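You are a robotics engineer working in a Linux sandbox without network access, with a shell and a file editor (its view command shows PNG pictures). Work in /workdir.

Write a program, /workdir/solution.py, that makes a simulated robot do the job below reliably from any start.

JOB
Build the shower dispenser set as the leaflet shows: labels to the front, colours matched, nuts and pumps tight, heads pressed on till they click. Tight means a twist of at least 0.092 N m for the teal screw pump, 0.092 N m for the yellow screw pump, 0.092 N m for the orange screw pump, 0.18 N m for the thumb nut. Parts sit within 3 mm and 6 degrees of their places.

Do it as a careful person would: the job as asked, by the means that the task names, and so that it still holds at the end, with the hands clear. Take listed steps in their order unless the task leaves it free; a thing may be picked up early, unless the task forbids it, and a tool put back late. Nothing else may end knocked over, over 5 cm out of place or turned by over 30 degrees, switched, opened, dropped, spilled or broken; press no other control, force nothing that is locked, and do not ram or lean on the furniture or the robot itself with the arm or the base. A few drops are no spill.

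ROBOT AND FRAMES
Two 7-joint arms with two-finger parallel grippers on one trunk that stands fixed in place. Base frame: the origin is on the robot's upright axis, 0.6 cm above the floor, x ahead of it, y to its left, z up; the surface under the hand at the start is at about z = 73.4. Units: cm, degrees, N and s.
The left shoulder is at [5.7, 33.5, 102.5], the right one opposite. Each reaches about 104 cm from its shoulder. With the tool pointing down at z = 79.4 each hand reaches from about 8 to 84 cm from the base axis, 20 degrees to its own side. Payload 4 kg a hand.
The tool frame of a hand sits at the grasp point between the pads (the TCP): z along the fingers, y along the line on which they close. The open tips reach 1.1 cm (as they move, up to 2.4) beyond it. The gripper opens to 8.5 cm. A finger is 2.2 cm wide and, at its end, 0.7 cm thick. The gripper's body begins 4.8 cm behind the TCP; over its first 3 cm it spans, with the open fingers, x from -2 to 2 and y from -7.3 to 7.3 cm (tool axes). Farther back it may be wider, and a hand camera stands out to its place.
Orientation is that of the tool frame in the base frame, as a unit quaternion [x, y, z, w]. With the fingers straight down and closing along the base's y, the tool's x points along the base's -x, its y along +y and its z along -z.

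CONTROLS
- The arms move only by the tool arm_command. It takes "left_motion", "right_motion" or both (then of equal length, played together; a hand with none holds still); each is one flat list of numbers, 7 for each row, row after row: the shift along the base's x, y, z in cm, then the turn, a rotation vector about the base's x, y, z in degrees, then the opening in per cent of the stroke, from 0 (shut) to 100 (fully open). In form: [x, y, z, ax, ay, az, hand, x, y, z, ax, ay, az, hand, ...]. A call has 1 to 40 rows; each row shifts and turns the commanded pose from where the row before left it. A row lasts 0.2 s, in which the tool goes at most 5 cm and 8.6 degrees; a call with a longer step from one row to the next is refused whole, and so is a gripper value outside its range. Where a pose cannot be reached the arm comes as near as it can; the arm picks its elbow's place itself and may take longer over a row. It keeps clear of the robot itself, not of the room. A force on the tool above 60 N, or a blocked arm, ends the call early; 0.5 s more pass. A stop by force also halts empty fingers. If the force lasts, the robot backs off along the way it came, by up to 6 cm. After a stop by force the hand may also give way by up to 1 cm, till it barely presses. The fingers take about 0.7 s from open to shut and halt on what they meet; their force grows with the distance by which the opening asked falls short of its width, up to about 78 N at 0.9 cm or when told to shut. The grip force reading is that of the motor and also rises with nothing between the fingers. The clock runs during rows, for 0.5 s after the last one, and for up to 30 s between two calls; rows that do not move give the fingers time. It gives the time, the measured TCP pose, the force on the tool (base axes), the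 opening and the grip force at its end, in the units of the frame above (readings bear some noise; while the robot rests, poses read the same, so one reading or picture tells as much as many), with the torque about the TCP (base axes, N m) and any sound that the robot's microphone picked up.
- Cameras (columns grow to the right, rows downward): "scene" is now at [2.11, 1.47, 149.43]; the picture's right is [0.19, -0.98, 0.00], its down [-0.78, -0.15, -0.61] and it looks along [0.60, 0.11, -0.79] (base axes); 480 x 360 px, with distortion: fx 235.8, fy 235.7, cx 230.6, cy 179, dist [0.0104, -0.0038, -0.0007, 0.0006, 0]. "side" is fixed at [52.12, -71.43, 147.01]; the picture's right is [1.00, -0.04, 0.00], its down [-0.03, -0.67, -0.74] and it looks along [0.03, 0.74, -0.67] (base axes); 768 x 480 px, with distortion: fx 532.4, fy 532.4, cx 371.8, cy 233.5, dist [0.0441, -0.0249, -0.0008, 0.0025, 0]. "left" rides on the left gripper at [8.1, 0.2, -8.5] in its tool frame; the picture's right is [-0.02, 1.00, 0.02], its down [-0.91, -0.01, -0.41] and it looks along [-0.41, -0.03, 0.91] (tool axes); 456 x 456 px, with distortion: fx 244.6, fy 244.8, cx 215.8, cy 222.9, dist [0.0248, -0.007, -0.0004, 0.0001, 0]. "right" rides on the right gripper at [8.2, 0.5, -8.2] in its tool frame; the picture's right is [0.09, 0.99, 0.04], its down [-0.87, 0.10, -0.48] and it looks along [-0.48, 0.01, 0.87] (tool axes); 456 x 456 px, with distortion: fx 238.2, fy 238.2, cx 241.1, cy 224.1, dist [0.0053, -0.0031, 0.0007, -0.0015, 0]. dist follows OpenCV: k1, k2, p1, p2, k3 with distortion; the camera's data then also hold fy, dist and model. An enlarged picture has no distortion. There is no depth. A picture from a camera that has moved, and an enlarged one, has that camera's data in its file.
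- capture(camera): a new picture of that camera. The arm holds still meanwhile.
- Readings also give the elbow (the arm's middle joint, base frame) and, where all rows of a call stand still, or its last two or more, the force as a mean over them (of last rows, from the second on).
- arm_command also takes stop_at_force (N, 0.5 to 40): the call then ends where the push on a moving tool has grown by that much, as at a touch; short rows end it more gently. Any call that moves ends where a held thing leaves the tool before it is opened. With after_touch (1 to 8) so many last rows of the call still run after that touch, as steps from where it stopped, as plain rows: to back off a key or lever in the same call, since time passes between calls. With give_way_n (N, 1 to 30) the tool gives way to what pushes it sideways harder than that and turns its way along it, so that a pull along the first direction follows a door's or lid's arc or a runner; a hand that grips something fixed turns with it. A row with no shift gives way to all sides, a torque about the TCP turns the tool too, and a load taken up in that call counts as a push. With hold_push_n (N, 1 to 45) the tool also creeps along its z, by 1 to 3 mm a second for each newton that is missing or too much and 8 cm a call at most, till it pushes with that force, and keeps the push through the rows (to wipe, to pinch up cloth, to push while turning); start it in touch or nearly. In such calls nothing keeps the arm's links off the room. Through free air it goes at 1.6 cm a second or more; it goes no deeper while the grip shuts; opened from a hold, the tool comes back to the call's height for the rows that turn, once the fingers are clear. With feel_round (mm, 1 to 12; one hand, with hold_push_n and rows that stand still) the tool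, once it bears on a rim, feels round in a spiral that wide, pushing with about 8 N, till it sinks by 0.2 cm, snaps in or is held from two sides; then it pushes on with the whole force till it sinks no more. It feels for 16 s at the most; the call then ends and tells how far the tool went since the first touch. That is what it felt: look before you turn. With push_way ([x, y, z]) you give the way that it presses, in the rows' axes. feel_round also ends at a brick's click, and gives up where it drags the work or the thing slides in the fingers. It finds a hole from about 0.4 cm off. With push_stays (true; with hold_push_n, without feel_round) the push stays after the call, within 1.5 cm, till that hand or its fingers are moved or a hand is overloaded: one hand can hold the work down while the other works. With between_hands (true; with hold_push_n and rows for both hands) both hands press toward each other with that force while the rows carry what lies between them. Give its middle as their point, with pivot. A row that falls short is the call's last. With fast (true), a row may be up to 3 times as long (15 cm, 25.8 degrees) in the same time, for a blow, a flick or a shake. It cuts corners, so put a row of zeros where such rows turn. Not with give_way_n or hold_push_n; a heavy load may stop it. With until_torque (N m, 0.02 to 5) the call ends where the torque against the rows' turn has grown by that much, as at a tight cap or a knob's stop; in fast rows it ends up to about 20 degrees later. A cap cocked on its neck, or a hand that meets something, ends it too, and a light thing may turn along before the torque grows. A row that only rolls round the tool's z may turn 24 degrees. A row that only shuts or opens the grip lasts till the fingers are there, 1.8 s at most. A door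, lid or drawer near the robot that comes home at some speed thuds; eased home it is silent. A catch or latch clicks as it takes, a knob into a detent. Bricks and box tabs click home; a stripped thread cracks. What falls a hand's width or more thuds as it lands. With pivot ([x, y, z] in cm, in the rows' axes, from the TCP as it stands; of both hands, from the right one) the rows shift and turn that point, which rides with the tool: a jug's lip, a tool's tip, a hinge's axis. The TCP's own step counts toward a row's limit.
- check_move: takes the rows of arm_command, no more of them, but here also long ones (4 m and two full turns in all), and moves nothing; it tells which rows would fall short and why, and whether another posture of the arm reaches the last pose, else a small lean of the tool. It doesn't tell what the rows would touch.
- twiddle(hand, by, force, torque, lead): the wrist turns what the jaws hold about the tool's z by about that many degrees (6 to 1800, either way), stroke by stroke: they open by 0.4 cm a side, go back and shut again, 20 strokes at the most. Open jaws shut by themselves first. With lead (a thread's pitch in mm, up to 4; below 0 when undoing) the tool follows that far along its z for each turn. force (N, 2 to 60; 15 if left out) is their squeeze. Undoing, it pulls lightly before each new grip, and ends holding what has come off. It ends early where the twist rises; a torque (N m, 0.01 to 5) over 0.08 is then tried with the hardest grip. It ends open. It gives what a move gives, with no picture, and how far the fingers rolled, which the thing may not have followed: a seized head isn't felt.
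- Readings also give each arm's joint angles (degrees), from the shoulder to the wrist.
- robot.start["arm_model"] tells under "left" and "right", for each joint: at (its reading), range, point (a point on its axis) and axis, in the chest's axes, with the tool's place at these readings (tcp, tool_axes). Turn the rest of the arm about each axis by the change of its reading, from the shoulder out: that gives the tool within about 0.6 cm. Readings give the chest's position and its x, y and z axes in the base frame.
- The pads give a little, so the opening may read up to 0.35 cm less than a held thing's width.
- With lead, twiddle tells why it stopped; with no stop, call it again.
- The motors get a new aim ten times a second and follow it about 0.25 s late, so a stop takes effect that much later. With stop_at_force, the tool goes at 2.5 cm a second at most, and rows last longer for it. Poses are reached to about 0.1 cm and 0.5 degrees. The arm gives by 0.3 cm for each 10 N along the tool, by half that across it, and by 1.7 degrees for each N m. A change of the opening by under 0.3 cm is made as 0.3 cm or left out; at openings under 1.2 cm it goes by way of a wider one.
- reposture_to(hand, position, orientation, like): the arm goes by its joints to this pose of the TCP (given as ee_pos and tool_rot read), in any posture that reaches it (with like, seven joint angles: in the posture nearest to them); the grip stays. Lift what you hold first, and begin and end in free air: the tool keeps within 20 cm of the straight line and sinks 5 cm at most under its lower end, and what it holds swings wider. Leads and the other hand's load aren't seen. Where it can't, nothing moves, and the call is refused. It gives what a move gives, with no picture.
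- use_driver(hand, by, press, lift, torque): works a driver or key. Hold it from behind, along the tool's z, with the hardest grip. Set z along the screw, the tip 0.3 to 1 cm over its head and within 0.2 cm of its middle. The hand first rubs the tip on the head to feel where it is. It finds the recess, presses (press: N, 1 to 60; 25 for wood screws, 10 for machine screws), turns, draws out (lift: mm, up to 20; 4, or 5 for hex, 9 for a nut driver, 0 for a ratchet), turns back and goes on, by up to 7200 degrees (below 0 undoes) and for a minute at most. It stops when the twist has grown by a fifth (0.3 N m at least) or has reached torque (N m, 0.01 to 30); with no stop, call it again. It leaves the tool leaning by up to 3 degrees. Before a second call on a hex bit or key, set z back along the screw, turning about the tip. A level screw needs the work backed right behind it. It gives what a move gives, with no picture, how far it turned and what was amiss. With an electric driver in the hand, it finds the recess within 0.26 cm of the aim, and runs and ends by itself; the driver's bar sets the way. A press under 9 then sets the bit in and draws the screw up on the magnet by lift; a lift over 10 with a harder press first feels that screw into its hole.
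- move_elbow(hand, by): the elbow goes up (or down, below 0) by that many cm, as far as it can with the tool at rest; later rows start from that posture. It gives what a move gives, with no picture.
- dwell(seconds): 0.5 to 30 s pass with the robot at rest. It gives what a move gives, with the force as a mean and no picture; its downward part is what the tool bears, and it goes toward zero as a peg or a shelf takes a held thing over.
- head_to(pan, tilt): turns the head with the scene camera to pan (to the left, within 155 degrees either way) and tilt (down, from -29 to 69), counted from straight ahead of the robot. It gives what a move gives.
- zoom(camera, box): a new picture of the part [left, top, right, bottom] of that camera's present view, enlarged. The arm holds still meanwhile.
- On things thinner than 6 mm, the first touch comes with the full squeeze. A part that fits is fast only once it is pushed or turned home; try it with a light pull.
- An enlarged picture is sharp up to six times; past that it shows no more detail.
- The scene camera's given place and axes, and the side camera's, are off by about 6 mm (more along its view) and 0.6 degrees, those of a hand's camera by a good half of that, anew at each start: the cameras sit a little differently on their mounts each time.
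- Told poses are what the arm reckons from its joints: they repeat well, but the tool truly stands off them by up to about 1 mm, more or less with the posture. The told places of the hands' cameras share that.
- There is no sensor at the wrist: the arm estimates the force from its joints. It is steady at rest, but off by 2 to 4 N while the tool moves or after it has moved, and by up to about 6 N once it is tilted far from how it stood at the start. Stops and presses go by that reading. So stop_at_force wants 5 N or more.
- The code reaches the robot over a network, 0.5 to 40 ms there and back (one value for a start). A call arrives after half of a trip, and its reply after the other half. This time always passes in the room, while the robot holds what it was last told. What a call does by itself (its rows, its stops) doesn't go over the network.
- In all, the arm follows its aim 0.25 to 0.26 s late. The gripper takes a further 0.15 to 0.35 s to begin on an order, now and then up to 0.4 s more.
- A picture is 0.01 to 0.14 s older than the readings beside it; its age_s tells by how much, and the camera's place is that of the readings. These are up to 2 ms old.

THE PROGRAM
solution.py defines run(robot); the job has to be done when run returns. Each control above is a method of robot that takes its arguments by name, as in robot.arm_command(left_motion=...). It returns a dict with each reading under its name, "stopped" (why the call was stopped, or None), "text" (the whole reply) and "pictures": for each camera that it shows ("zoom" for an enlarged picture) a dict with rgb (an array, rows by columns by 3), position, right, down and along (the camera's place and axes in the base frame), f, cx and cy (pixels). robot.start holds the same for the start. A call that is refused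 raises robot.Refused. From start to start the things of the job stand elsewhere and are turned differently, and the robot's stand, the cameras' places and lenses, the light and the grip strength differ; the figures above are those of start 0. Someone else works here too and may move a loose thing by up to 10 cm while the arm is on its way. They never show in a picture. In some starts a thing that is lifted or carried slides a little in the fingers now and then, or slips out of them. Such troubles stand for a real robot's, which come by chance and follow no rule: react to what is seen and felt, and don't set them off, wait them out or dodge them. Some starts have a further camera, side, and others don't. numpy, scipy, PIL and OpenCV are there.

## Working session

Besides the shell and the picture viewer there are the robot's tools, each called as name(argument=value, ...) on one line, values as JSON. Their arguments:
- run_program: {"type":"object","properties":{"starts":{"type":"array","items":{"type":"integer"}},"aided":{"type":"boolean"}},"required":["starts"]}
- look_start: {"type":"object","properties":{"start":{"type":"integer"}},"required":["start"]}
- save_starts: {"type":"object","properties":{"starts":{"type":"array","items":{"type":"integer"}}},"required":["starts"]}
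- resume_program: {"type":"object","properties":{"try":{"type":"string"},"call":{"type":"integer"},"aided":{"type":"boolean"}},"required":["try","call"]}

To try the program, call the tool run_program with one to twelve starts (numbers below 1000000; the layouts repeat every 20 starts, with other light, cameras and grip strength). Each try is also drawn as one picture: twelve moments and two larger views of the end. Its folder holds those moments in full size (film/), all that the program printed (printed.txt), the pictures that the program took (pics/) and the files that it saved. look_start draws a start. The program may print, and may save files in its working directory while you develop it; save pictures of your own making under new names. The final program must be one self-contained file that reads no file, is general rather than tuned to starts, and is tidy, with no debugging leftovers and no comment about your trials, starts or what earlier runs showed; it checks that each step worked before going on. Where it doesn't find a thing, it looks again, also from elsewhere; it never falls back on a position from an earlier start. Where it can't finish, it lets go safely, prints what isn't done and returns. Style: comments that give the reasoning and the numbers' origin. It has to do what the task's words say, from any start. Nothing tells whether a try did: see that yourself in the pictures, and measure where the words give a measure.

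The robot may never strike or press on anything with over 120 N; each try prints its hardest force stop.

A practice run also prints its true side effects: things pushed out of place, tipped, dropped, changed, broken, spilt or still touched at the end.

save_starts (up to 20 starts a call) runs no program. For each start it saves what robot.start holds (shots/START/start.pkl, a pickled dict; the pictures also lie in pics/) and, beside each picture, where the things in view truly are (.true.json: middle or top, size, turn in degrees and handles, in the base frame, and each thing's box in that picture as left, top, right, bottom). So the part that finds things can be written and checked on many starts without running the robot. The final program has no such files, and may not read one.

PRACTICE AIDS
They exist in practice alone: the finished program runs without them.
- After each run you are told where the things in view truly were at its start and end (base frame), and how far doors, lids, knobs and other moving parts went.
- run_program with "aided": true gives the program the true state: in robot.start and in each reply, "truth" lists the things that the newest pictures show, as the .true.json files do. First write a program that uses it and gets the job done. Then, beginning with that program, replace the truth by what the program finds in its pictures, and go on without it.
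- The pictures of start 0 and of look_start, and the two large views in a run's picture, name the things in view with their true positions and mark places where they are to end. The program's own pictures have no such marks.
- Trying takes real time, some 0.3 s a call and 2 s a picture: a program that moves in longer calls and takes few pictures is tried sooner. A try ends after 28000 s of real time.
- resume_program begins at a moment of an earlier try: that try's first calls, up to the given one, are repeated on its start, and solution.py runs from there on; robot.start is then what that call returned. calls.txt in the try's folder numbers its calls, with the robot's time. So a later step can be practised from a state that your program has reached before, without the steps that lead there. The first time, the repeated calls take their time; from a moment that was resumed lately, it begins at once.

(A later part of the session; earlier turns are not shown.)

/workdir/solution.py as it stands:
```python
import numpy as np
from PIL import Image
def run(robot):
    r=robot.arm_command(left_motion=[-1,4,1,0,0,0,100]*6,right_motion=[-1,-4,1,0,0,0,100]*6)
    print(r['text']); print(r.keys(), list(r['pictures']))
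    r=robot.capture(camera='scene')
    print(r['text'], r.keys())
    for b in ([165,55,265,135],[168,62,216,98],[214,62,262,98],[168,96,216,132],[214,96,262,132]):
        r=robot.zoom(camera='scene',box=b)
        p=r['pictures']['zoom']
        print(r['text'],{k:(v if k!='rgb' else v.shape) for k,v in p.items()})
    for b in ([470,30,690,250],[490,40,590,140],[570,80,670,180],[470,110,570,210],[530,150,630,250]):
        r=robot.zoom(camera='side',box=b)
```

View /workdir/pics/layouts.png

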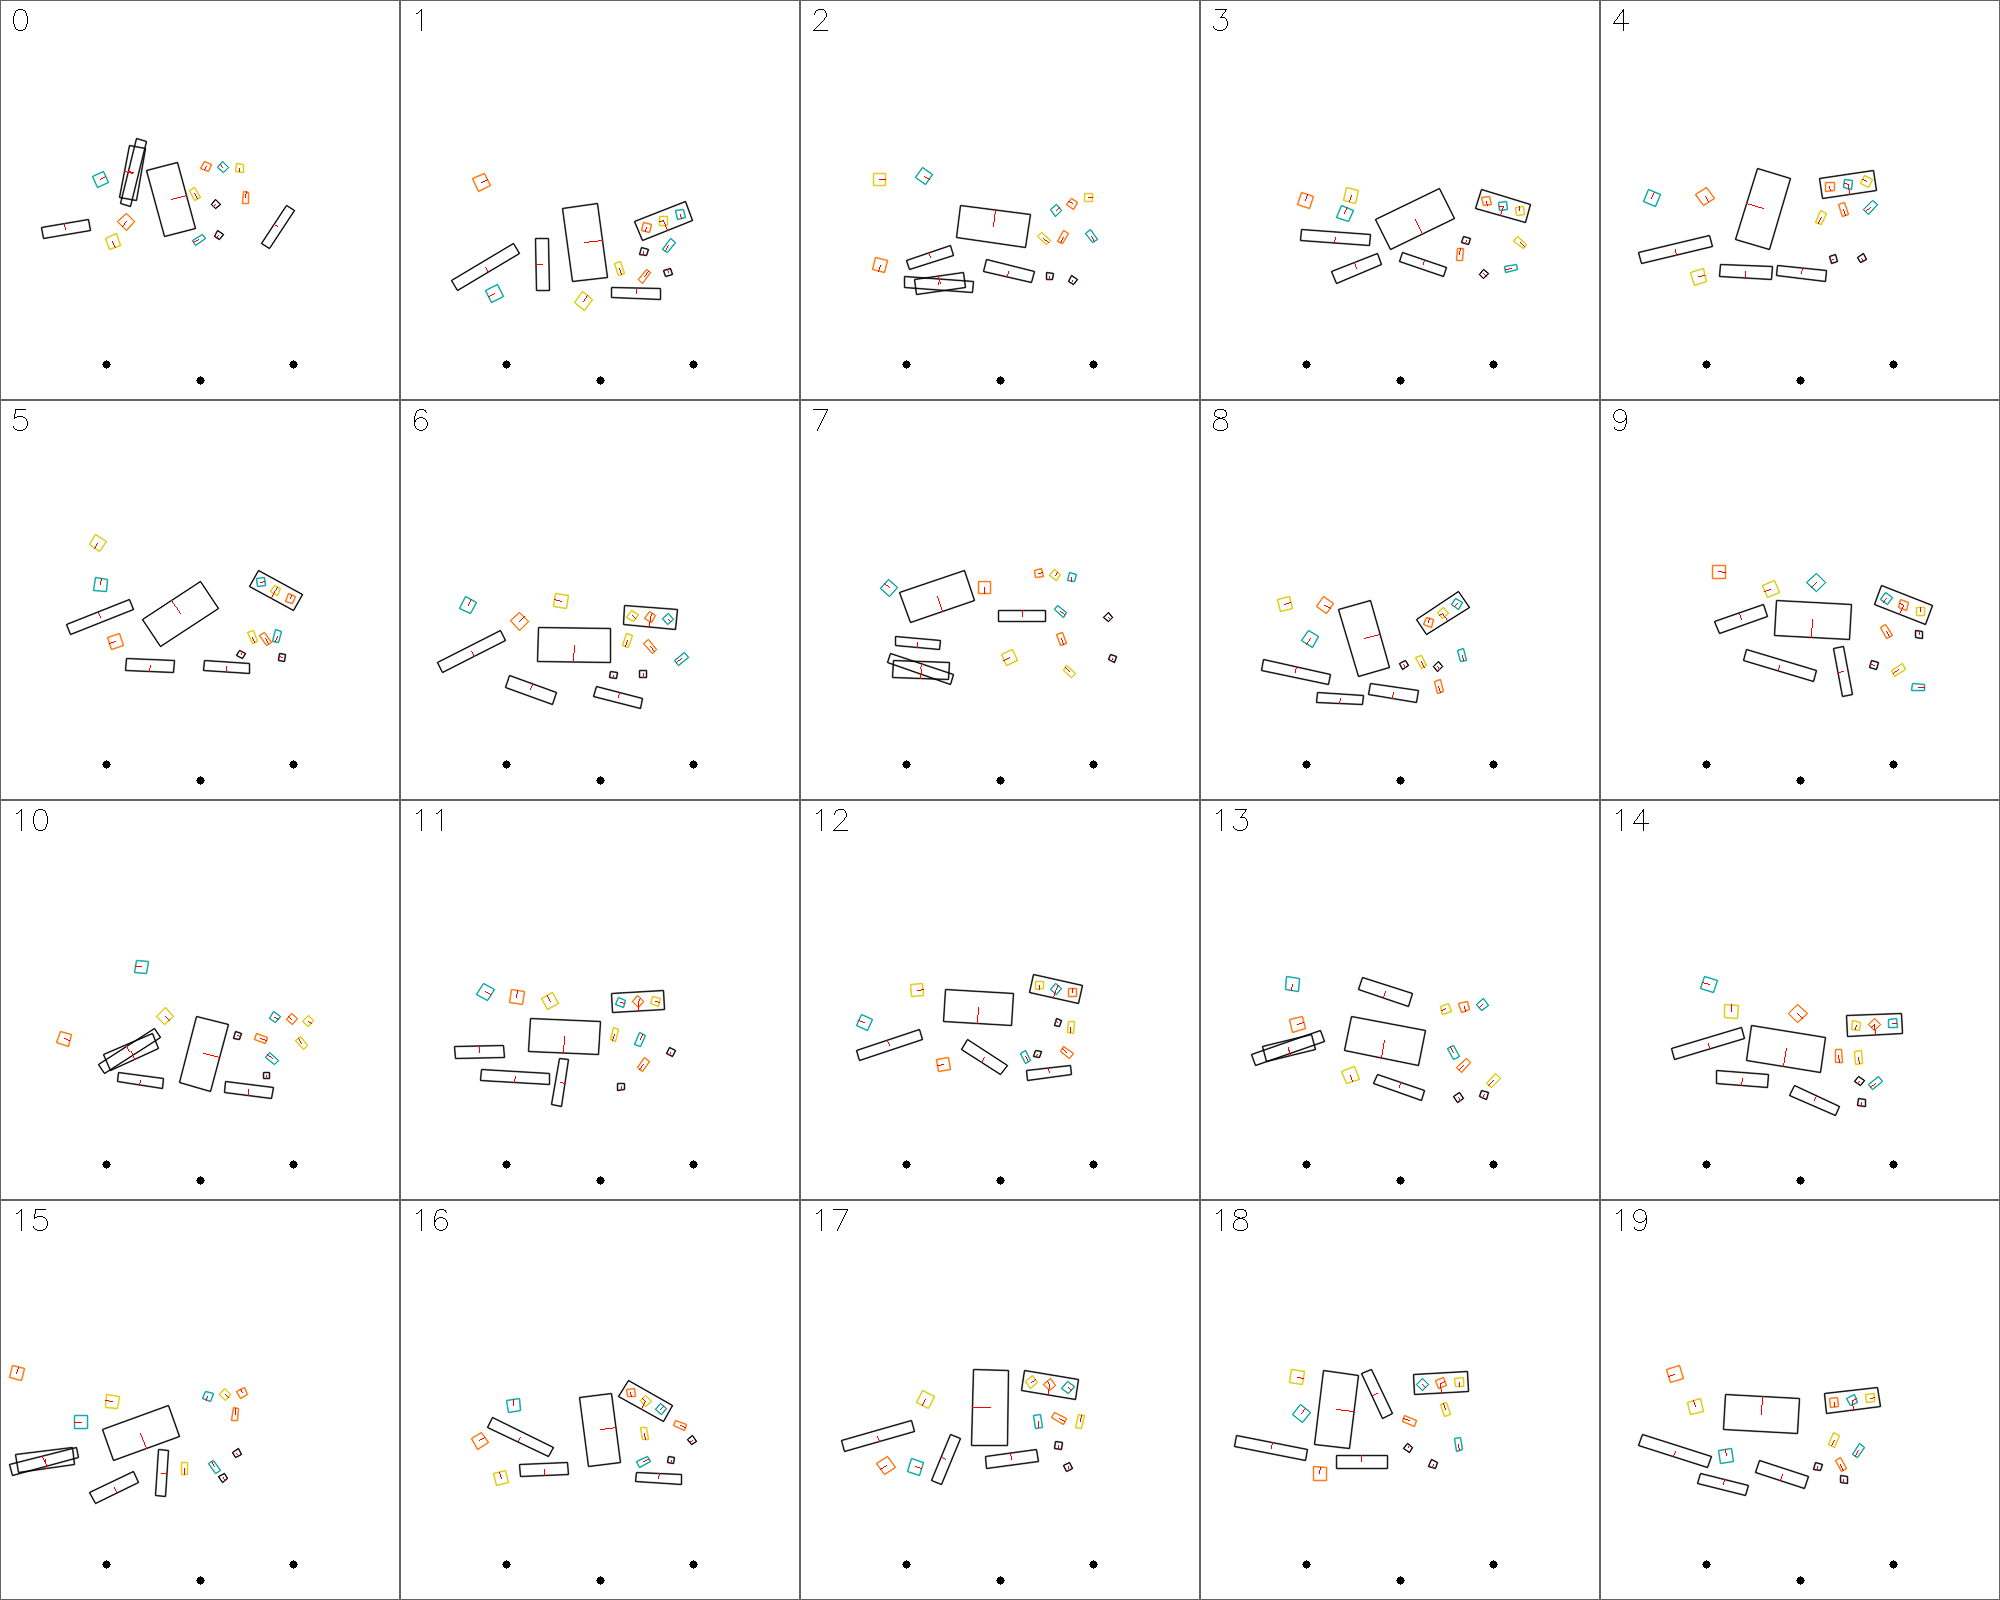

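run_program(starts=[0], aided=true)

```text
start 0: the program ran to its end; ended at 3 s after 12 calls; force stops 0; side effects: none; picture: runs/002_start0/film.png
truly, at the start (base frame, cm): dispenser stand middle [64.5, 10.3, 79.0], turned 15.0 degrees; shampoo refill flask middle [71.7, 35.6, 78.7], turned 25.0 degrees; conditioner refill flask middle [49.4, 31.1, 78.7], turned -68.0 degrees; shower gel refill flask middle [56.5, 26.3, 78.7], turned -134.0 degrees; lock bar middle [74.1, 23.7, 75.1], turned 166.0 degrees; drip dish middle [53.9, 47.9, 74.1], turned 100.0 degrees; bamboo drip grid middle [54.7, -27.8, 74.1], turned 147.0 degrees; thumb nut middle [51.7, -6.7, 74.0], turned -121.0 degrees; thumb nut middle [62.8, -5.6, 74.0], turned -135.0 degrees; teal screw pump middle [76.0, -8.2, 80.4], turned 136.0 degrees; yellow screw pump middle [75.7, -14.2, 80.4], turned -93.0 degrees; orange screw pump middle [76.3, -2.2, 80.4], turned -114.0 degrees; teal pump head middle [50.1, 0.4, 74.3], turned -147.0 degrees; yellow pump head middle [66.5, 1.9, 74.3], turned -61.0 degrees; orange pump head middle [65.1, -16.3, 74.3], turned 86.0 degrees; lock bar rest middle [73.9, 24.0, 74.1], turned 170.0 degrees
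truly, at the end (base frame, cm): dispenser stand middle [64.5, 10.3, 79.0], turned 15.0 degrees; shampoo refill flask middle [71.7, 35.6, 78.7], turned 25.0 degrees; conditioner refill flask middle [49.4, 31.1, 78.7], turned -68.0 degrees; shower gel refill flask middle [56.5, 26.3, 78.7], turned -134.0 degrees; lock bar middle [74.1, 23.7, 75.1], turned 166.0 degrees; drip dish middle [53.9, 47.9, 74.1], turned 100.0 degrees; bamboo drip grid middle [54.7, -27.8, 74.1], turned 147.0 degrees; thumb nut middle [51.7, -6.7, 74.0], turned -121.0 degrees; thumb nut middle [62.8, -5.6, 74.0], turned -135.0 degrees; teal screw pump middle [76.0, -8.2, 80.4], turned 136.0 degrees; yellow screw pump middle [75.7, -14.2, 80.4], turned -93.0 degrees; orange screw pump middle [76.3, -2.2, 80.4], turned -114.0 degrees; teal pump head middle [50.1, 0.4, 74.3], turned -147.0 degrees; yellow pump head middle [66.5, 1.9, 74.3], turned -61.0 degrees; orange pump head middle [65.1, -16.3, 74.3], turned 86.0 degrees
ight_grip_width: 8.51
right_gripper_force: 0.1
right_joint angles: [-75.4, 10.9, -80.9, 83.6, 10.6, 94.5, 175.5]
right_elbow: [6.8, -40.41, 143.9]
left joints allow a turn about the tool's z of: [30.0, -360.0]
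right joints allow a turn about the tool's z of: [360.0, -40.0]
chest position: [-0.02, -0.0, 102.48]
chest axes: [[1.0, 0.0, 0.0], [0.0, 1.0, 0.0], [0.0, 0.0, 1.0]]
head pan, tilt: [10.8, 52.2]
dict_keys(['stopped', 'text', 't', 'left_ee_pos', 'left_tool_rot', 'left_contact_force', 'left_moment', 'left_grip_width', 'left_gripper_force', 'left_joint angles', 'left_elbow', 'right_ee_pos', 'right_tool_rot', 'right_contact_force', 'right_moment', 'right_grip_width', 'right_gripper_force', 'right_joint angles', 'right_elbow', "left joints allow a turn about the tool's z of", "right joints allow a turn about the tool's z of", 'chest position', 'chest axes', 'head pan, tilt', 'truth', 'pictures']) []
taken dict_keys(['stopped', 'text', 'taken', 'truth', 'pictures'])
4.50 times; it has an f, cx and cy of its own {'position': array([  2.11,   1.47, 149.43]), 'right': array([ 0.1869, -0.9824,  0.    ]), 'down': array([-0.7763, -0.1477, -0.6128]), 'along': array([ 0.602 ,  0.1145, -0.7902]), 'f': 1061.2, 'cx': 310.1, 'cy': 556.1, 'age_s': 0.024, 'rgb': (358, 480, 3)}
10.01 times; it has an f, cx and cy of its own {'position': array([  2.11,   1.47, 149.43]), 'right': array([ 0.1869, -0.9824,  0.    ]), 'down': array([-0.7763, -0.1477, -0.6128]), 'along': array([ 0.602 ,  0.1145, -0.7902]), 'f': 2360.5, 'cx': 626.0, 'cy': 1167.9, 'age_s': 0.044, 'rgb': (358, 480, 3)}
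10.01 times; it has an f, cx and cy of its own {'position': array([  2.11,   1.47, 149.43]), 'right': array([ 0.1869, -0.9824,  0.    ]), 'down': array([-0.7763, -0.1477, -0.6128]), 'along': array([ 0.602 ,  0.1145, -0.7902]), 'f': 2360.5, 'cx': 166.1, 'cy': 1167.9, 'age_s': 0.021, 'rgb': (358, 480, 3)}
9.97 times; it has an f, cx and cy of its own {'position': array([  2.11,   1.47, 149.43]), 'right': array([ 0.1869, -0.9824,  0.    ]), 'down': array([-0.7763, -0.1477, -0.6128]), 'along': array([ 0.602 ,  0.1145, -0.7902]), 'f': 2351.4, 'cx': 624.5, 'cy': 826.5, 'age_s': 0.021, 'rgb': (358, 480, 3)}
9.97 times; it has an f, cx and cy of its own {'position': array([  2.11,   1.47, 149.43]), 'right': array([ 0.1869, -0.9824,  0.    ]), 'down': array([-0.7763, -0.1477, -0.6128]), 'along': array([ 0.602 ,  0.1145, -0.7903]), 'f': 2351.4, 'cx': 166.3, 'cy': 826.5, 'age_s': 0.041, 'rgb': (358, 480, 3)}
```

```bash
cd /workdir; ls -R runs/002_start0 | head -60; cat runs/002_start0/calls.txt | cut -c1-200; cat > mont.py <<'E'
import sys,glob
from PIL import Image, ImageDraw
def mont(files,out,cols=3,size=None):
    ims=[Image.open(f).convert('RGB') for f in files]
    if size: ims=[i.resize((size,int(size*i.height/i.width)),Image.LANCZOS) for i in ims]
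    w=max(i.width for i in ims);h=max(i.height for i in ims)
    W=Image.new('RGB',(w*min(cols,len(ims)),h*((len(ims)+cols-1)//cols)))
    for k,i in enumerate(ims):
        ImageDraw.Draw(i).text((3,3),files[k].split('/')[-1],fill=(255,0,0))
        W.paste(i,(k%cols*w,k//cols*h))
    W.save(out)
if __name__=='__main__':
    mont(sys.argv[4:],sys.argv[1],int(sys.argv[2]),int(sys.argv[3]) or None)
E
python3 mont.py pics/m.png 2 800 $(ls runs/002_start0/pics/*zoom*.png | sed -n '2,5p')
```

```text
runs/002_start0:
calls.txt
film
film.png
pics
printed.txt
solution.py

runs/002_start0/film:
00_0s.png
01_0s.png
02_0s.png
03_3s.png
04_3s.png
05_3s.png
06_3s.png
07_3s.png
08_3s.png
09_3s.png
10_3s.png
11_3s.png

runs/002_start0/pics:
000_left.json
000_left.png
000_right.json
000_right.png
000_scene.json
000_scene.png
000_side.json
000_side.png
002_scene.json
002_scene.png
003_zoom.json
003_zoom.png
004_zoom.json
004_zoom.png
005_zoom.json
005_zoom.png
006_zoom.json
006_zoom.png
007_zoom.json
007_zoom.png
008_zoom.json
008_zoom.png
009_zoom.json
009_zoom.png
010_zoom.json
010_zoom.png
011_zoom.json
011_zoom.png
012_zoom.json
012_zoom.png
1 2.9 s arm_command
2 2.9 s capture
3 2.9 s zoom
4 2.9 s zoom
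5 2.9 s zoom
6 2.9 s zoom
7 2.9 s zoom
8 2.9 s zoom
9 2.9 s zoom
10 2.9 s zoom
11 2.9 s zoom
12 3.0 s zoom
```

View /workdir/pics/m.png

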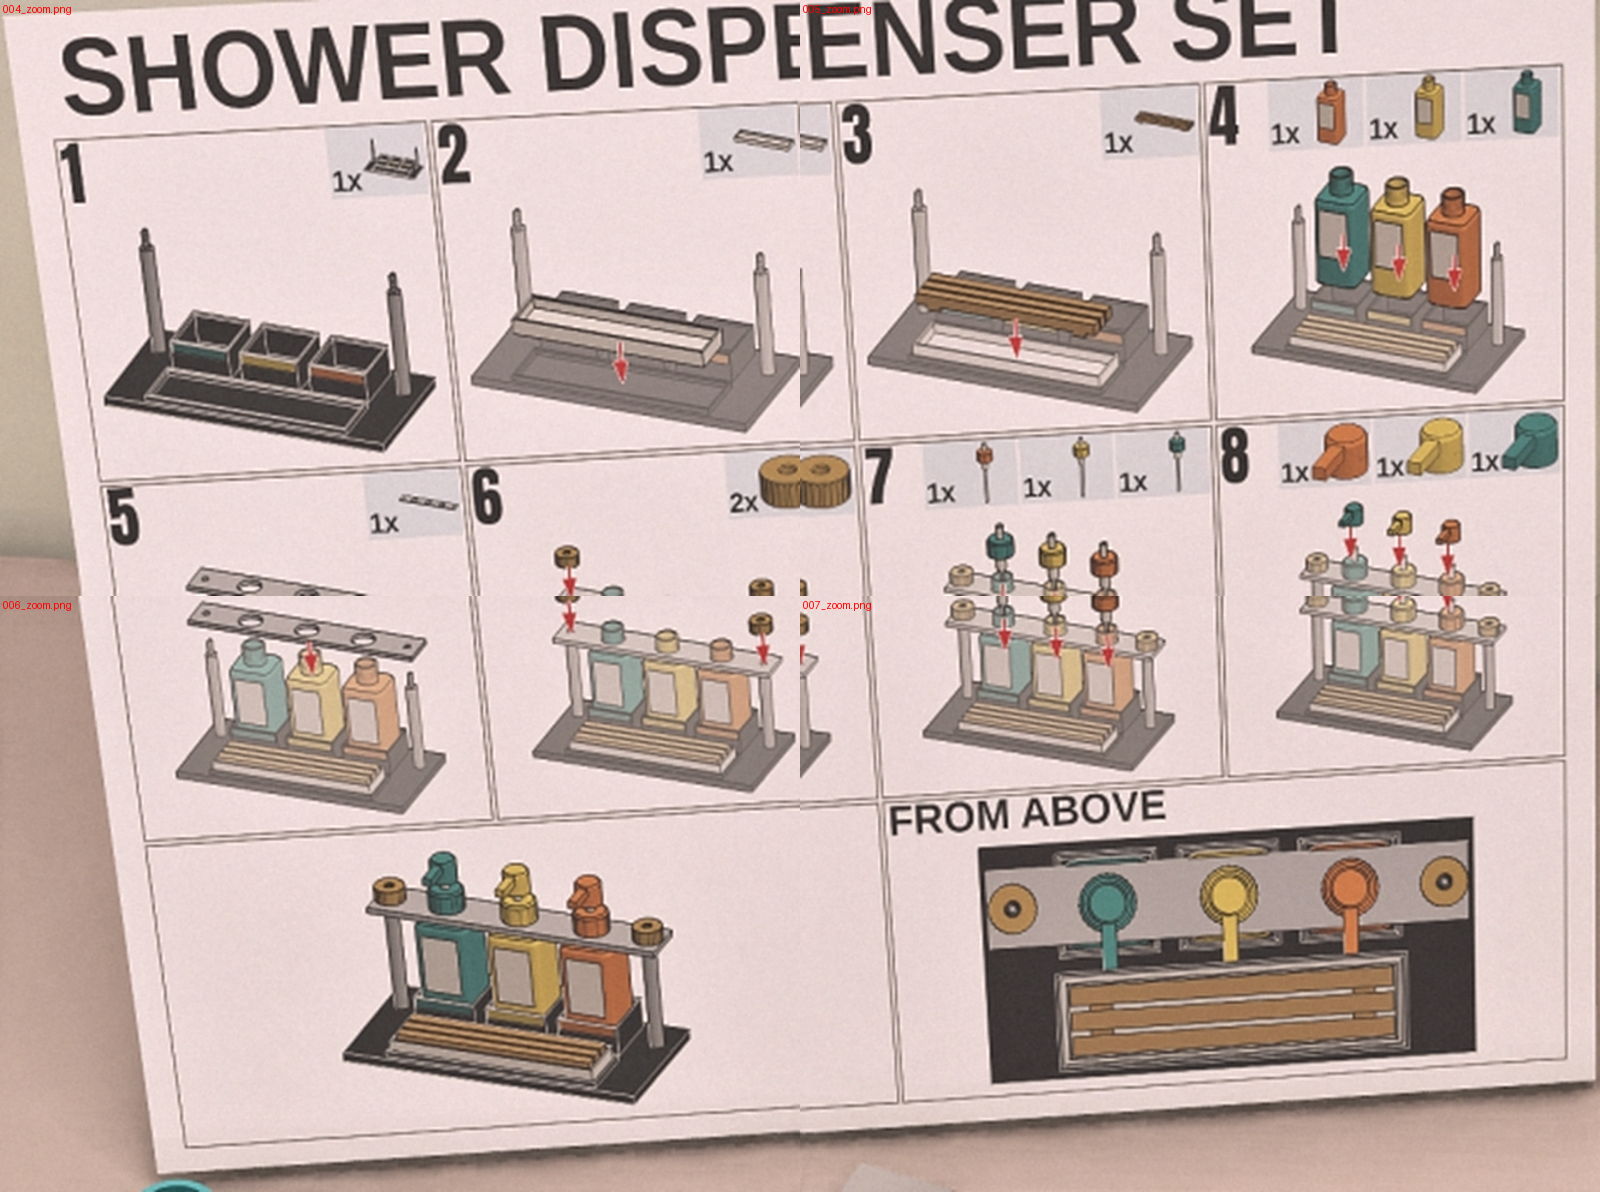

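```bash
cd /workdir; mkdir -p dev; cat > dev/base0.py <<'E'
import numpy as np, cv2, pickle
from scipy.spatial.transform import Rotation as Rot
def down(yaw):
    return Rot.from_euler('z',yaw,degrees=True)*Rot.from_quat([0,1,0,0])
class B:
    def __init__(s,robot):
        s.r=robot; s.last=robot.start; s.g={'left':100,'right':100}
        s.cam={}
        for h in ('left','right'):
            p=robot.start['pictures'][h]; P,R=s.pose(h)
            s.cam[h]=(R.inv().apply(p['position']-P),R.inv().as_matrix()@np.array([p['right'],p['down'],p['along']]).T,p['f'],p['cx'],p['cy'])
    def pose(s,h): return np.array(s.last[h+'_ee_pos']),Rot.from_quat(s.last[h+'_tool_rot'])
    def go(s,h,p,R=None,g=None,**k):
        P,R0=s.pose(h)
        if g is not None: s.g[h]=g
        d=np.array(p)-P; w=((R or R0)*R0.inv()).as_rotvec(degrees=True)
        n=max(1,int(np.ceil(max(np.linalg.norm(d)/4.5,np.linalg.norm(w)/8))))
        s.last=s.r.arm_command(**{h+'_motion':[float(x) for x in [*(d/n),*(w/n),s.g[h]]]*n},**k)
        P,R1=s.pose(h)
        print('go',h,np.round(p,2),P,s.last['stopped'],s.last[h+'_joint angles'])
    def look(s,h,X,r):
        P,R=s.pose(h); c,M,f,cx,cy=s.cam[h]
        q=M.T@(R.inv().apply(np.array(X)-P)-c)
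        u,v=cx+f*q[0]/q[2],cy+f*q[1]/q[2]; w=max(38,f*r/q[2])
        w=min(w,227)
        u=np.clip(u,w,455-w);v=np.clip(v,w,455-w)
        return s.r.zoom(camera=h,box=[float(u-w),float(v-w),float(u+w),float(v+w)])['pictures']['zoom']
E
cat dev/base0.py > solution.py; cat >> solution.py <<'E'
def run(robot):
    b=B(robot)
    print(robot.start['truth'][0])
    T={t['name']:t for t in robot.start['truth']}
    def see(h,n,r,dz=0,up=10,back=2,yaw=0):
        c=np.array(T[n]['centre'])+[0,0,dz]
        a=np.radians(yaw)
        b.go(h,[b.pose(h)[0][0],b.pose(h)[0][1],96])
        b.go(h,[c[0]-back*np.cos(a),c[1]-back*np.sin(a),96],down(yaw))
        b.go(h,[c[0]-back*np.cos(a),c[1]-back*np.sin(a),c[2]+up],down(yaw))
        b.look(h,c,r)
    see('left','drip dish',10,up=14)
    b.look('left',[55.2,40.5,74],3.5)
    see('left','conditioner refill flask',6,up=10,back=6)
    see('left','lock bar',13,up=18,back=0)
    b.go('left',[50,45,100])
    see('right','bamboo drip grid',10,up=12)
    b.look('right',[49,-24,74],3.5)
    see('right','thumb nut',2,up=6,back=3)
    see('right','teal pump head',3,up=6,back=3)
    see('right','teal screw pump',3,dz=4,up=6,back=3)
    see('right','teal screw pump',11,dz=0,up=10,back=12)
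    see('right','dispenser stand',14,dz=-2,up=18,back=6,yaw=105)
    b.look('right',[64.5,10.3,75],6)
    b.look('right',[53.4,9.5,83.5],2)
E
```

```text
(no output)
```

run_program(starts=[0], aided=true)

```text
start 0: the program ran to its end; ended at 47 s after 41 calls; force stops 0; side effects: none; picture: runs/003_start0/film.png
truly, at the start (base frame, cm): dispenser stand middle [64.5, 10.3, 79.0], turned 15.0 degrees; shampoo refill flask middle [71.7, 35.6, 78.7], turned 25.0 degrees; conditioner refill flask middle [49.4, 31.1, 78.7], turned -68.0 degrees; shower gel refill flask middle [56.5, 26.3, 78.7], turned -134.0 degrees; lock bar middle [74.1, 23.7, 75.1], turned 166.0 degrees; drip dish middle [53.9, 47.9, 74.1], turned 100.0 degrees; bamboo drip grid middle [54.7, -27.8, 74.1], turned 147.0 degrees; thumb nut middle [51.7, -6.7, 74.0], turned -121.0 degrees; thumb nut middle [62.8, -5.6, 74.0], turned -135.0 degrees; teal screw pump middle [76.0, -8.2, 80.4], turned 136.0 degrees; yellow screw pump middle [75.7, -14.2, 80.4], turned -93.0 degrees; orange screw pump middle [76.3, -2.2, 80.4], turned -114.0 degrees; teal pump head middle [50.1, 0.4, 74.3], turned -147.0 degrees; yellow pump head middle [66.5, 1.9, 74.3], turned -61.0 degrees; orange pump head middle [65.1, -16.3, 74.3], turned 86.0 degrees; lock bar rest middle [73.9, 24.0, 74.1], turned 170.0 degrees
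truly, at the end (base frame, cm): dispenser stand middle [64.5, 10.3, 79.0], turned 15.0 degrees; shampoo refill flask middle [71.7, 35.6, 78.7], turned 25.0 degrees; conditioner refill flask middle [49.4, 31.1, 78.7], turned -68.0 degrees; shower gel refill flask middle [56.5, 26.3, 78.7], turned -134.0 degrees; lock bar middle [74.1, 23.7, 75.1], turned 166.0 degrees; drip dish middle [53.9, 47.9, 74.1], turned 100.0 degrees; bamboo drip grid middle [54.7, -27.8, 74.1], turned 147.0 degrees; thumb nut middle [51.7, -6.7, 74.0], turned -121.0 degrees; thumb nut middle [62.8, -5.6, 74.0], turned -135.0 degrees; teal screw pump middle [76.0, -8.2, 80.4], turned 136.0 degrees; yellow screw pump middle [75.7, -14.2, 80.4], turned -93.0 degrees; orange screw pump middle [76.3, -2.2, 80.4], turned -114.0 degrees; teal pump head middle [50.1, 0.4, 74.3], turned -147.0 degrees; yellow pump head middle [66.5, 1.9, 74.3], turned -61.0 degrees; orange pump head middle [65.1, -16.3, 74.3], turned 86.0 degrees; pump rack middle [76.0, -8.2, 78.2], turned -93.0 degrees
50.9, 46.8, -57.7, 91.8, 42.5, 65.8, 162.9]
go left [51.87 48.1  96.  ] [51.82 48.1  95.88] None [-52.5, 42.1, -62.5, 85.0, 37.7, 76.0, 166.9]
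go left [43.4 31.1 96. ] [43.48 31.08 96.01] None [-43.9, 29.4, -67.7, 105.0, 29.8, 66.1, 146.1]
go left [43.4 31.1 88.7] [43.46 31.12 88.75] None [-38.7, 35.1, -60.7, 112.1, 37.4, 55.4, 139.5]
go left [43.46 31.12 96.  ] [43.36 31.15 96.03] None [-44.3, 29.2, -67.8, 105.2, 29.6, 65.9, 146.3]
go left [74.1 23.7 96. ] [74.15 23.65 95.93] None [4.1, 67.8, -47.0, 11.8, 44.1, 104.1, 167.0]
go left [74.1 23.7 93.1] [74.03 23.72 93.18] None [0.7, 66.7, -47.5, 22.2, 43.1, 97.7, 163.0]
go left [ 50  45 100] [50.02 45.05 99.91] None [-52.8, 36.7, -65.0, 85.8, 33.4, 78.8, 165.7]
go right [ 44.05 -13.12  96.  ] [ 44.08 -13.12  95.97] None [0.9, 26.2, -38.4, 95.8, 17.7, 64.2, 135.8]
go right [ 52.7 -27.8  96. ] [ 52.65 -27.68  96.09] None [-16.8, 30.8, -36.6, 88.0, 19.2, 67.6, 156.8]
go right [ 52.7 -27.8  86.1] [ 52.8  -27.92  86.08] None [-15.0, 38.2, -33.1, 96.3, 25.0, 53.0, 152.2]
go right [ 52.8  -27.92  96.  ] [ 52.81 -27.99  95.94] None [-16.7, 30.9, -35.8, 87.9, 19.0, 67.4, 157.4]
go right [59.8 -5.6 96. ] [59.75 -5.65 96.09] None [13.7, 48.0, -32.5, 55.1, 23.7, 82.4, 139.9]
go right [59.8 -5.6 80. ] [59.81 -5.58 79.98] None [13.3, 57.2, -29.5, 67.9, 28.1, 61.8, 135.5]
go right [59.81 -5.58 96.  ] [59.74 -5.52 95.93] None [13.7, 48.2, -32.8, 55.2, 24.1, 82.3, 139.6]
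go right [47.1  0.4 96. ] [47.07  0.43 96.01] None [20.2, 38.2, -34.9, 75.1, 21.9, 73.2, 124.5]
go right [47.1  0.4 80.3] [47.16  0.38 80.28] None [22.3, 48.9, -29.3, 86.4, 27.9, 52.0, 119.5]
go right [47.16  0.38 96.  ] [47.1   0.36 96.  ] None [19.8, 38.3, -35.1, 74.9, 21.6, 73.4, 124.9]
go right [73.  -8.2 96. ] [70.56 -7.42 95.92] None [21.3, 70.4, -28.3, 2.0, 28.1, 107.7, 157.8]
go right [73.  -8.2 90.4] [72.79 -8.25 90.3 ] None [20.0, 74.7, -17.4, 2.0, 17.2, 103.1, 159.4]
go right [72.79 -8.25 96.  ] [72.79 -8.24 90.33] None [20.0, 74.6, -17.5, 2.0, 17.2, 103.1, 159.4]
go right [64.  -8.2 96. ] [63.96 -8.34 96.07] None [16.0, 50.1, -19.3, 46.7, 14.6, 84.7, 149.9]
go right [64.  -8.2 90.4] [64.02 -8.09 90.37] None [16.0, 52.7, -19.0, 52.1, 15.6, 77.6, 148.6]
go right [64.02 -8.09 96.  ] [63.96 -8.08 96.02] None [16.5, 50.9, -19.5, 45.3, 15.2, 85.9, 149.7]
go right [66.05  4.5  96.  ] [64.89 -3.07 96.05] None [13.9, 70.8, -92.4, 31.1, 81.9, 107.9, 175.5]
go right [66.05  4.5  95.  ] [64.76 -3.08 96.03] None [14.0, 72.7, -100.4, 31.8, 89.5, 110.4, 175.2]
```

```bash
cd /workdir; head -1 runs/003_start0/printed.txt; python3 mont.py pics/m.png 4 0 runs/003_start0/pics/*zoom*.png
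```

```text
{'name': 'dispenser stand', 'centre': [64.5, 10.3, 79.0], 'size': [24.4, 11.5, 11.2], 'yaw': 15.0, 'tilt': 0, 'foot_top_z': [73.4, 84.6]}
```

View /workdir/pics/m.png

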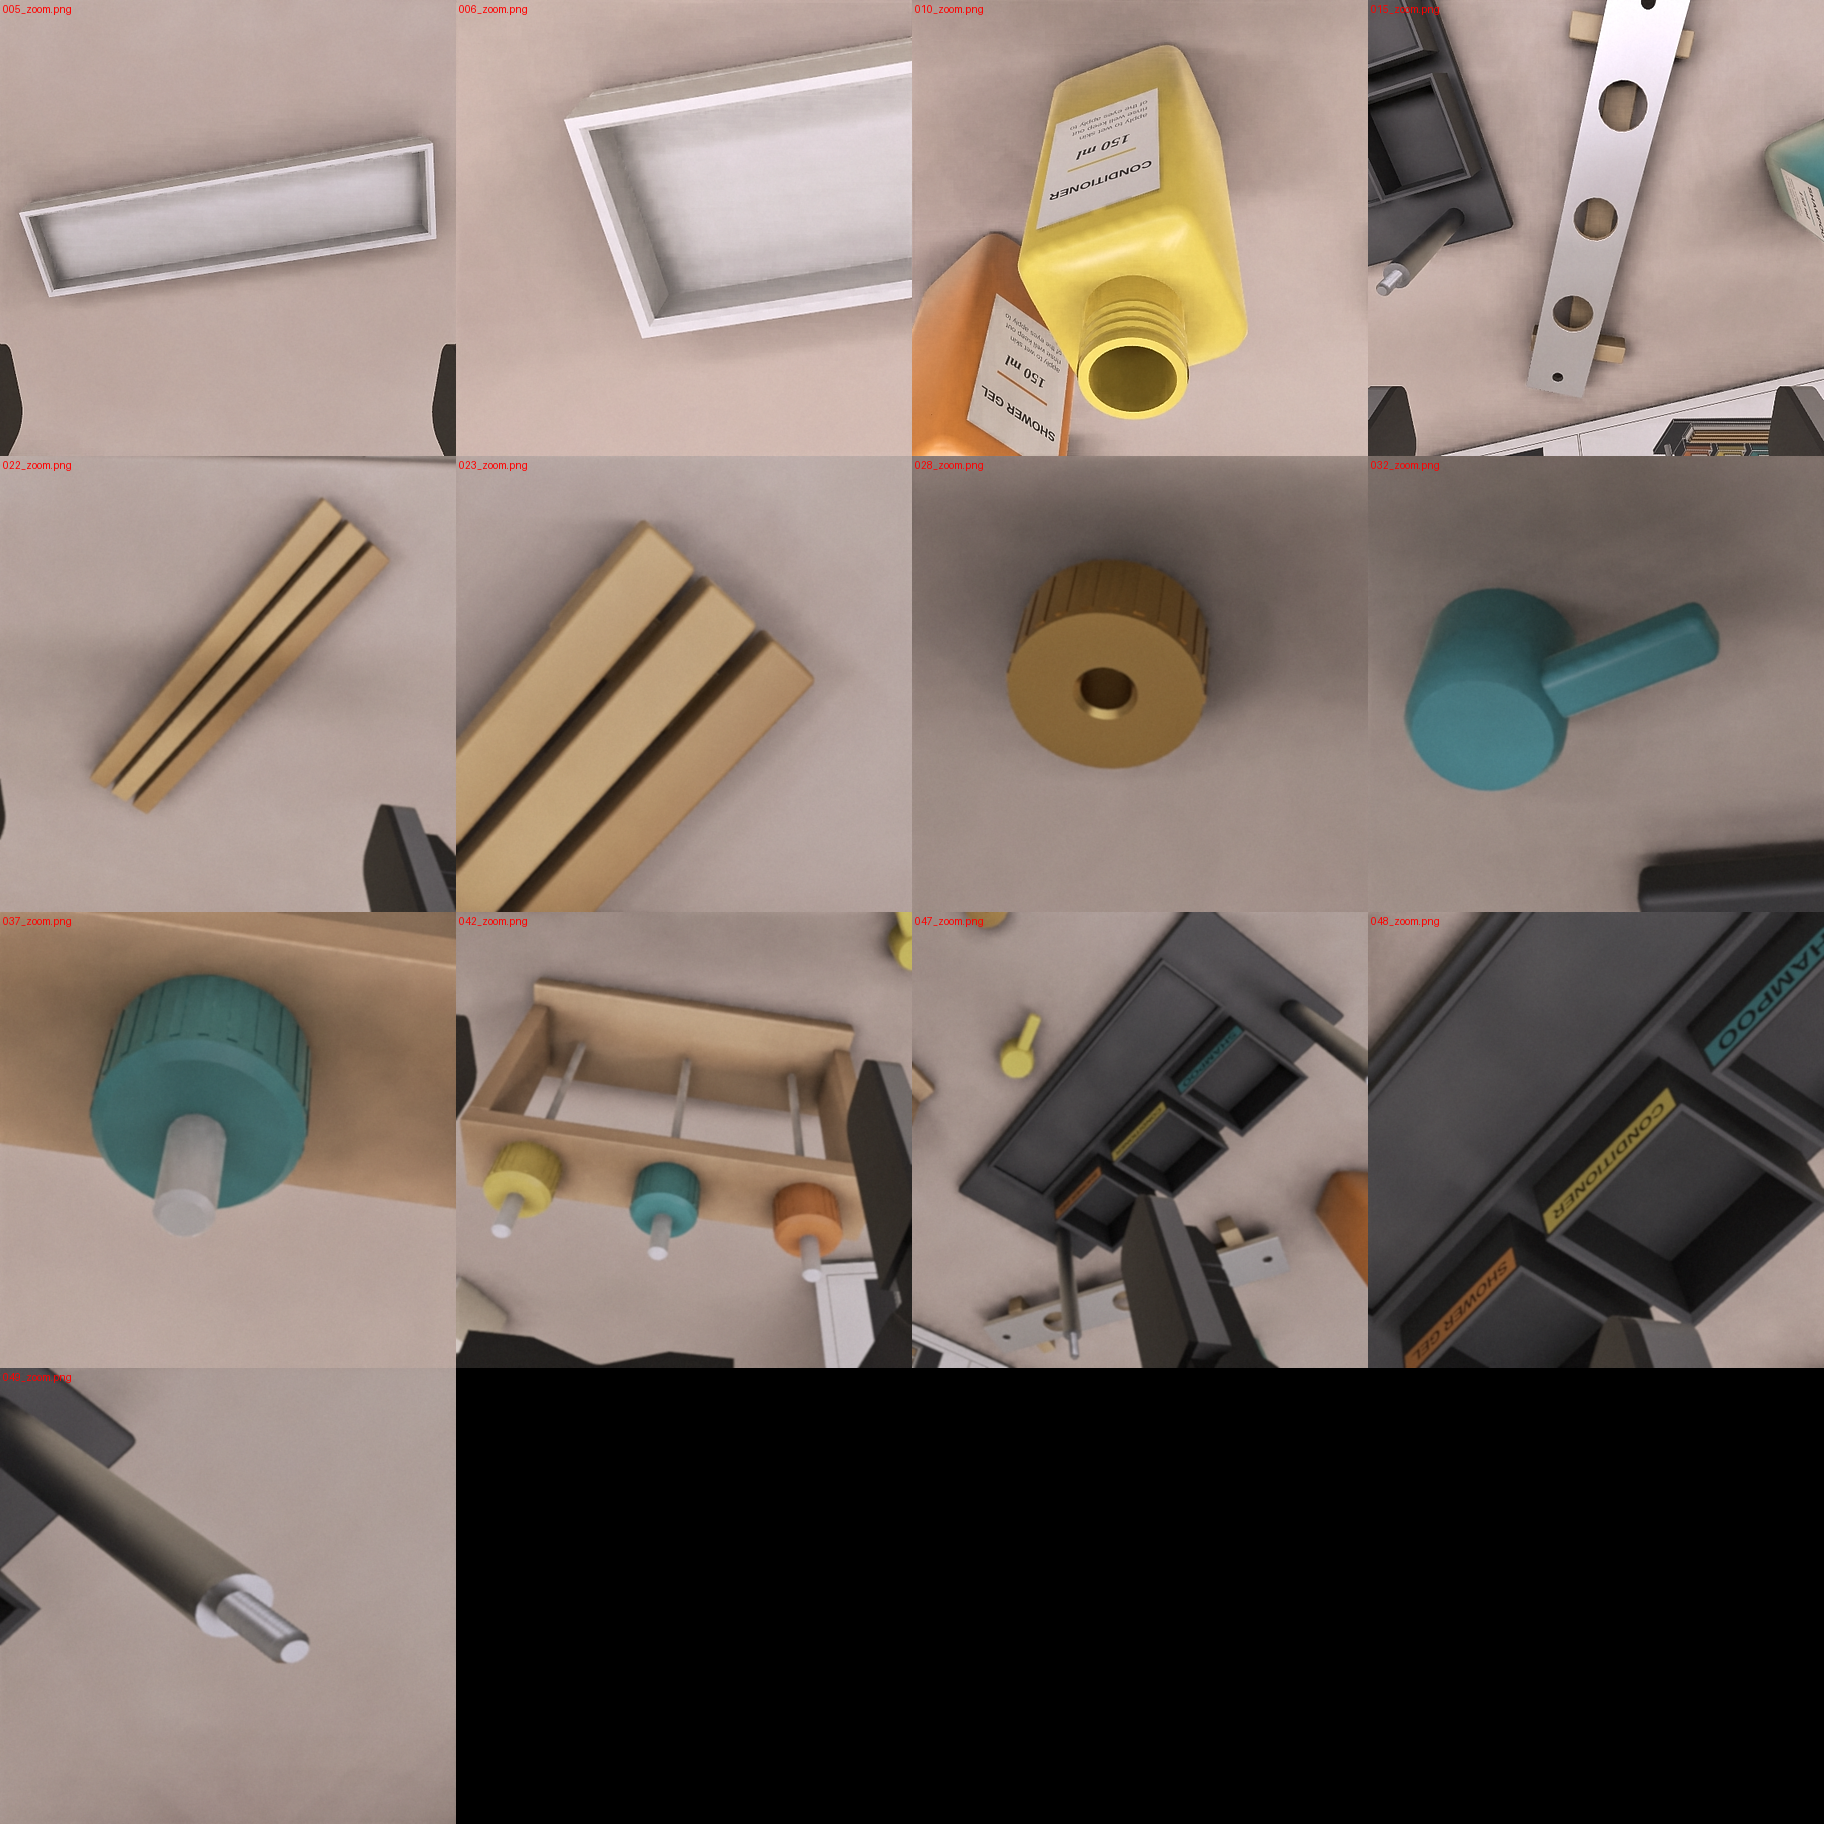

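```bash
cd /workdir; cat dev/base0.py > solution.py; cat >> solution.py <<'E'
import time
def run(robot):
    b=B(robot)
    t0=time.time()
    b.go('left',[45,55,92],down(20))
    print(time.time()-t0)
    def st(d,w=(0,0,0),n=1):
        p0,R0=b.pose('left')
        b.last=robot.arm_command(left_motion=[*d,*w,100]+[0,0,0,0,0,0,100]*(n-1))
        p,R=b.pose('left')
        print(d,w,np.round(p-p0,3),np.round((R*R0.inv()).as_rotvec(degrees=True),2),b.last['left_contact_force'],b.last['left_moment'])
    st([0,0,0]);st([0,0,0])
    for k in range(5): st([0.03,0,0])
    for k in range(5): st([-0.03,0,0])
    for k in range(4): st([0,0.05,0])
    for k in range(4): st([0,-0.05,0])
    for k in range(3): st([0,0,-0.5])
    for k in range(2): st([0,0,0.5])
    for k in range(3): st([0,0,0],[0,0,.3])
    for k in range(3): st([0,0,0],[0,0,-.3])
    print(time.time()-t0)
    r=robot.check_move(left_motion=[40,0,0,0,0,0,100]); print(r['text'],[k for k in r])
    r=robot.check_move(left_motion=[0,0,0,0,0,-120,100]); print(r['text'])
    r=robot.check_move(left_motion=[0,0,0,0,0,120,100]); print({k:v for k,v in r.items() if k!='truth'})
    print(time.time()-t0)
    for g in (100,50,25,0):
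        b.last=robot.arm_command(left_motion=[0,0,0,0,0,0,g])
        print(g,b.last['left_grip_width'],b.last['left_gripper_force'],b.last['t'])
        p=robot.capture(camera='left')['pictures']['left']
        print(p['position'],p['right'],p['along'],b.last['left_ee_pos'],b.last['left_tool_rot'])
        robot.zoom(camera='left',box=[100,200,340,440])
    print(time.time()-t0)
    print(b.last['text'])
    robot.head_to(pan=50,tilt=40)
    robot.zoom(camera='scene',box=[170,110,290,200])
E
```

```text
(no output)
```

run_program(starts=[14], aided=true)

```text
start 14: the program ran to its end; ended at 32 s after 49 calls; force stops 0; side effects: none; picture: runs/004_start14/film.png
truly, at the start (base frame, cm): dispenser stand middle [46.8, 5.0, 80.2], turned -99.0 degrees; shampoo refill flask middle [69.8, 32.5, 79.9], turned 161.0 degrees; conditioner refill flask middle [60.2, 24.6, 79.9], turned 87.0 degrees; shower gel refill flask middle [59.5, 0.8, 79.9], turned -45.0 degrees; lock bar middle [48.8, 32.8, 75.7], turned -73.0 degrees; drip dish middle [36.1, 20.6, 74.8], turned -94.0 degrees; bamboo drip grid middle [28.3, -5.2, 74.8], turned 66.0 degrees; thumb nut middle [27.6, -22.1, 74.7], turned -98.0 degrees; thumb nut middle [35.3, -21.2, 74.7], turned -124.0 degrees; teal screw pump middle [55.9, -33.1, 81.8], turned 4.0 degrees; yellow screw pump middle [55.1, -20.0, 81.8], turned -100.0 degrees; orange screw pump middle [55.5, -26.6, 81.8], turned -137.0 degrees; teal pump head middle [34.6, -27.1, 75.1], turned -141.0 degrees; yellow pump head middle [43.8, -20.9, 75.1], turned -84.0 degrees; orange pump head middle [44.4, -13.9, 75.1], turned -88.0 degrees; pump rack middle [55.5, -26.6, 79.4], turned -87.0 degrees
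truly, at the end (base frame, cm): dispenser stand middle [46.8, 5.0, 80.2], turned -99.0 degrees; shampoo refill flask middle [69.8, 32.5, 79.9], turned 161.0 degrees; conditioner refill flask middle [60.2, 24.6, 79.9], turned 87.0 degrees; shower gel refill flask middle [59.5, 0.8, 79.9], turned -45.0 degrees; lock bar middle [48.8, 32.8, 75.7], turned -73.0 degrees; drip dish middle [36.1, 20.6, 74.8], turned -94.0 degrees; bamboo drip grid middle [28.3, -5.2, 74.8], turned 66.0 degrees; thumb nut middle [27.6, -22.1, 74.7], turned -98.0 degrees; thumb nut middle [35.3, -21.2, 74.7], turned -124.0 degrees; teal screw pump middle [55.9, -33.1, 81.8], turned 4.0 degrees; yellow screw pump middle [55.1, -20.0, 81.8], turned -100.0 degrees; orange screw pump middle [55.5, -26.6, 81.8], turned -137.0 degrees; teal pump head middle [34.6, -27.1, 75.1], turned -141.0 degrees; yellow pump head middle [43.8, -20.9, 75.1], turned -84.0 degrees; orange pump head middle [44.4, -13.9, 75.1], turned -88.0 degrees; pump rack middle [55.5, -26.6, 79.4], turned -87.0 degrees
] [-0.07, -0.16, -0.04]
[0, 0, 0] [0, 0, 0.3] [ 0.01 -0.01 -0.01] [-0.    0.    0.47] [-1.5, 0.6, -0.1] [-0.19, -0.14, 0.0]
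[0, 0, 0] [0, 0, -0.3] [-0.01  0.01  0.01] [0. 0. 0.] [-1.5, 0.7, -0.1] [-0.19, -0.15, -0.01]
[0, 0, 0] [0, 0, -0.3] [0.   0.01 0.  ] [ 0.   -0.   -0.47] [-1.9, 0.1, 0.3] [-0.11, -0.2, -0.02]
[0, 0, 0] [0, 0, -0.3] [-0.01  0.    0.  ] [ 0.   -0.   -0.47] [-2.2, 0.5, 0.0] [-0.19, -0.22, -0.03]
16.835758924484253
left hand would fall short: row 1 (row 1: joint 7 at its end (1 is at the shoulder); short by 11.9 cm and 0.0 degrees; no clear posture reaches the last pose from here; it does with the tool turned by [10.0, -28.0, 0.0] degrees about the base axes) ['stopped', 'text', 'left hand would fall short', 'truth', 'pictures']
left hand would fall short: row 1 (row 1: joint 6, 7 at its end (1 is at the shoulder); short by 0.1 cm and 68.0 degrees; another posture of the arm reaches the last pose)
{'stopped': None, 'text': 'every row is in reach', 'every row is in reach': '', 'pictures': {}}
17.261892080307007
100 8.53 0.0 26.1
[37.84 52.11 99.57] [-0.4068  0.9117 -0.0588] [ 0.3688  0.1049 -0.9236] [44.91, 55.02, 91.45] [-0.173, 0.985, -0.001, 0.001]
50 4.24 0.0 28.0
[37.83 52.11 99.57] [-0.4068  0.9117 -0.0587] [ 0.3688  0.105  -0.9236] [44.9, 55.02, 91.46] [-0.173, 0.985, -0.001, 0.001]
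25 2.16 0.1 29.4
[37.83 52.11 99.57] [-0.4068  0.9117 -0.0587] [ 0.3687  0.105  -0.9236] [44.9, 55.02, 91.46] [-0.173, 0.985, -0.001, 0.001]
0 0.0 29.0 30.6
[37.83 52.11 99.57] [-0.4068  0.9117 -0.0587] [ 0.3688  0.105  -0.9236] [44.9, 55.02, 91.46] [-0.173, 0.985, -0.001, 0.001]
24.158016681671143
t: 30.6
left_ee_pos: [44.9, 55.02, 91.46]
left_tool_rot: [-0.173, 0.985, -0.001, 0.001]
left_contact_force: [-2.1, 0.5, 0.0]
left_mean force: [-2.16, 0.51, 0.03]
left_moment: [-0.18, -0.23, -0.03]
left_grip_width: 0.0
left_gripper_force: 29.0
left_joint angles: [-57.8, 33.4, -43.2, 96.9, 25.7, 60.0, 166.4]
left_elbow: [17.52, 52.7, 137.79]
right_ee_pos: [46.55, -28.06, 101.54]
right_tool_rot: [0.0, 1.0, 0.0, 0.0]
right_contact_force: [0.1, 0.0, -0.1]
right_mean force: [0.14, 0.05, -0.03]
right_moment: [0.14, -0.02, 0.02]
right_grip_width: 8.53
right_gripper_force: 0.1
right_joint angles: [-39.7, 34.6, -76.6, 92.6, 34.1, 80.2, 139.4]
right_elbow: [23.29, -48.73, 137.51]
left joints allow a turn about the tool's z of: [40.0, -360.0]
chest position: [-0.0, -0.02, 102.47]
chest axes: [[1.0, 0.0, 0.0], [0.0, 1.0, 0.0], [0.0, 0.0, 1.0]]
head pan, tilt: [11.6, 62.1]
```

save_starts(starts=[20,21,22,40,41])

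```text
shots/20: start.pkl, pics/000_scene.true.json, pics/000_right.true.json, pics/000_left.true.json, pics/000_side.true.json
shots/21: start.pkl, pics/000_scene.true.json, pics/000_right.true.json, pics/000_left.true.json, pics/000_side.true.json
shots/22: start.pkl, pics/000_scene.true.json, pics/000_right.true.json, pics/000_left.true.json, pics/000_side.true.json
shots/40: start.pkl, pics/000_scene.true.json, pics/000_right.true.json, pics/000_left.true.json, pics/000_side.true.json
shots/41: start.pkl, pics/000_scene.true.json, pics/000_right.true.json, pics/000_left.true.json, pics/000_side.true.json
```

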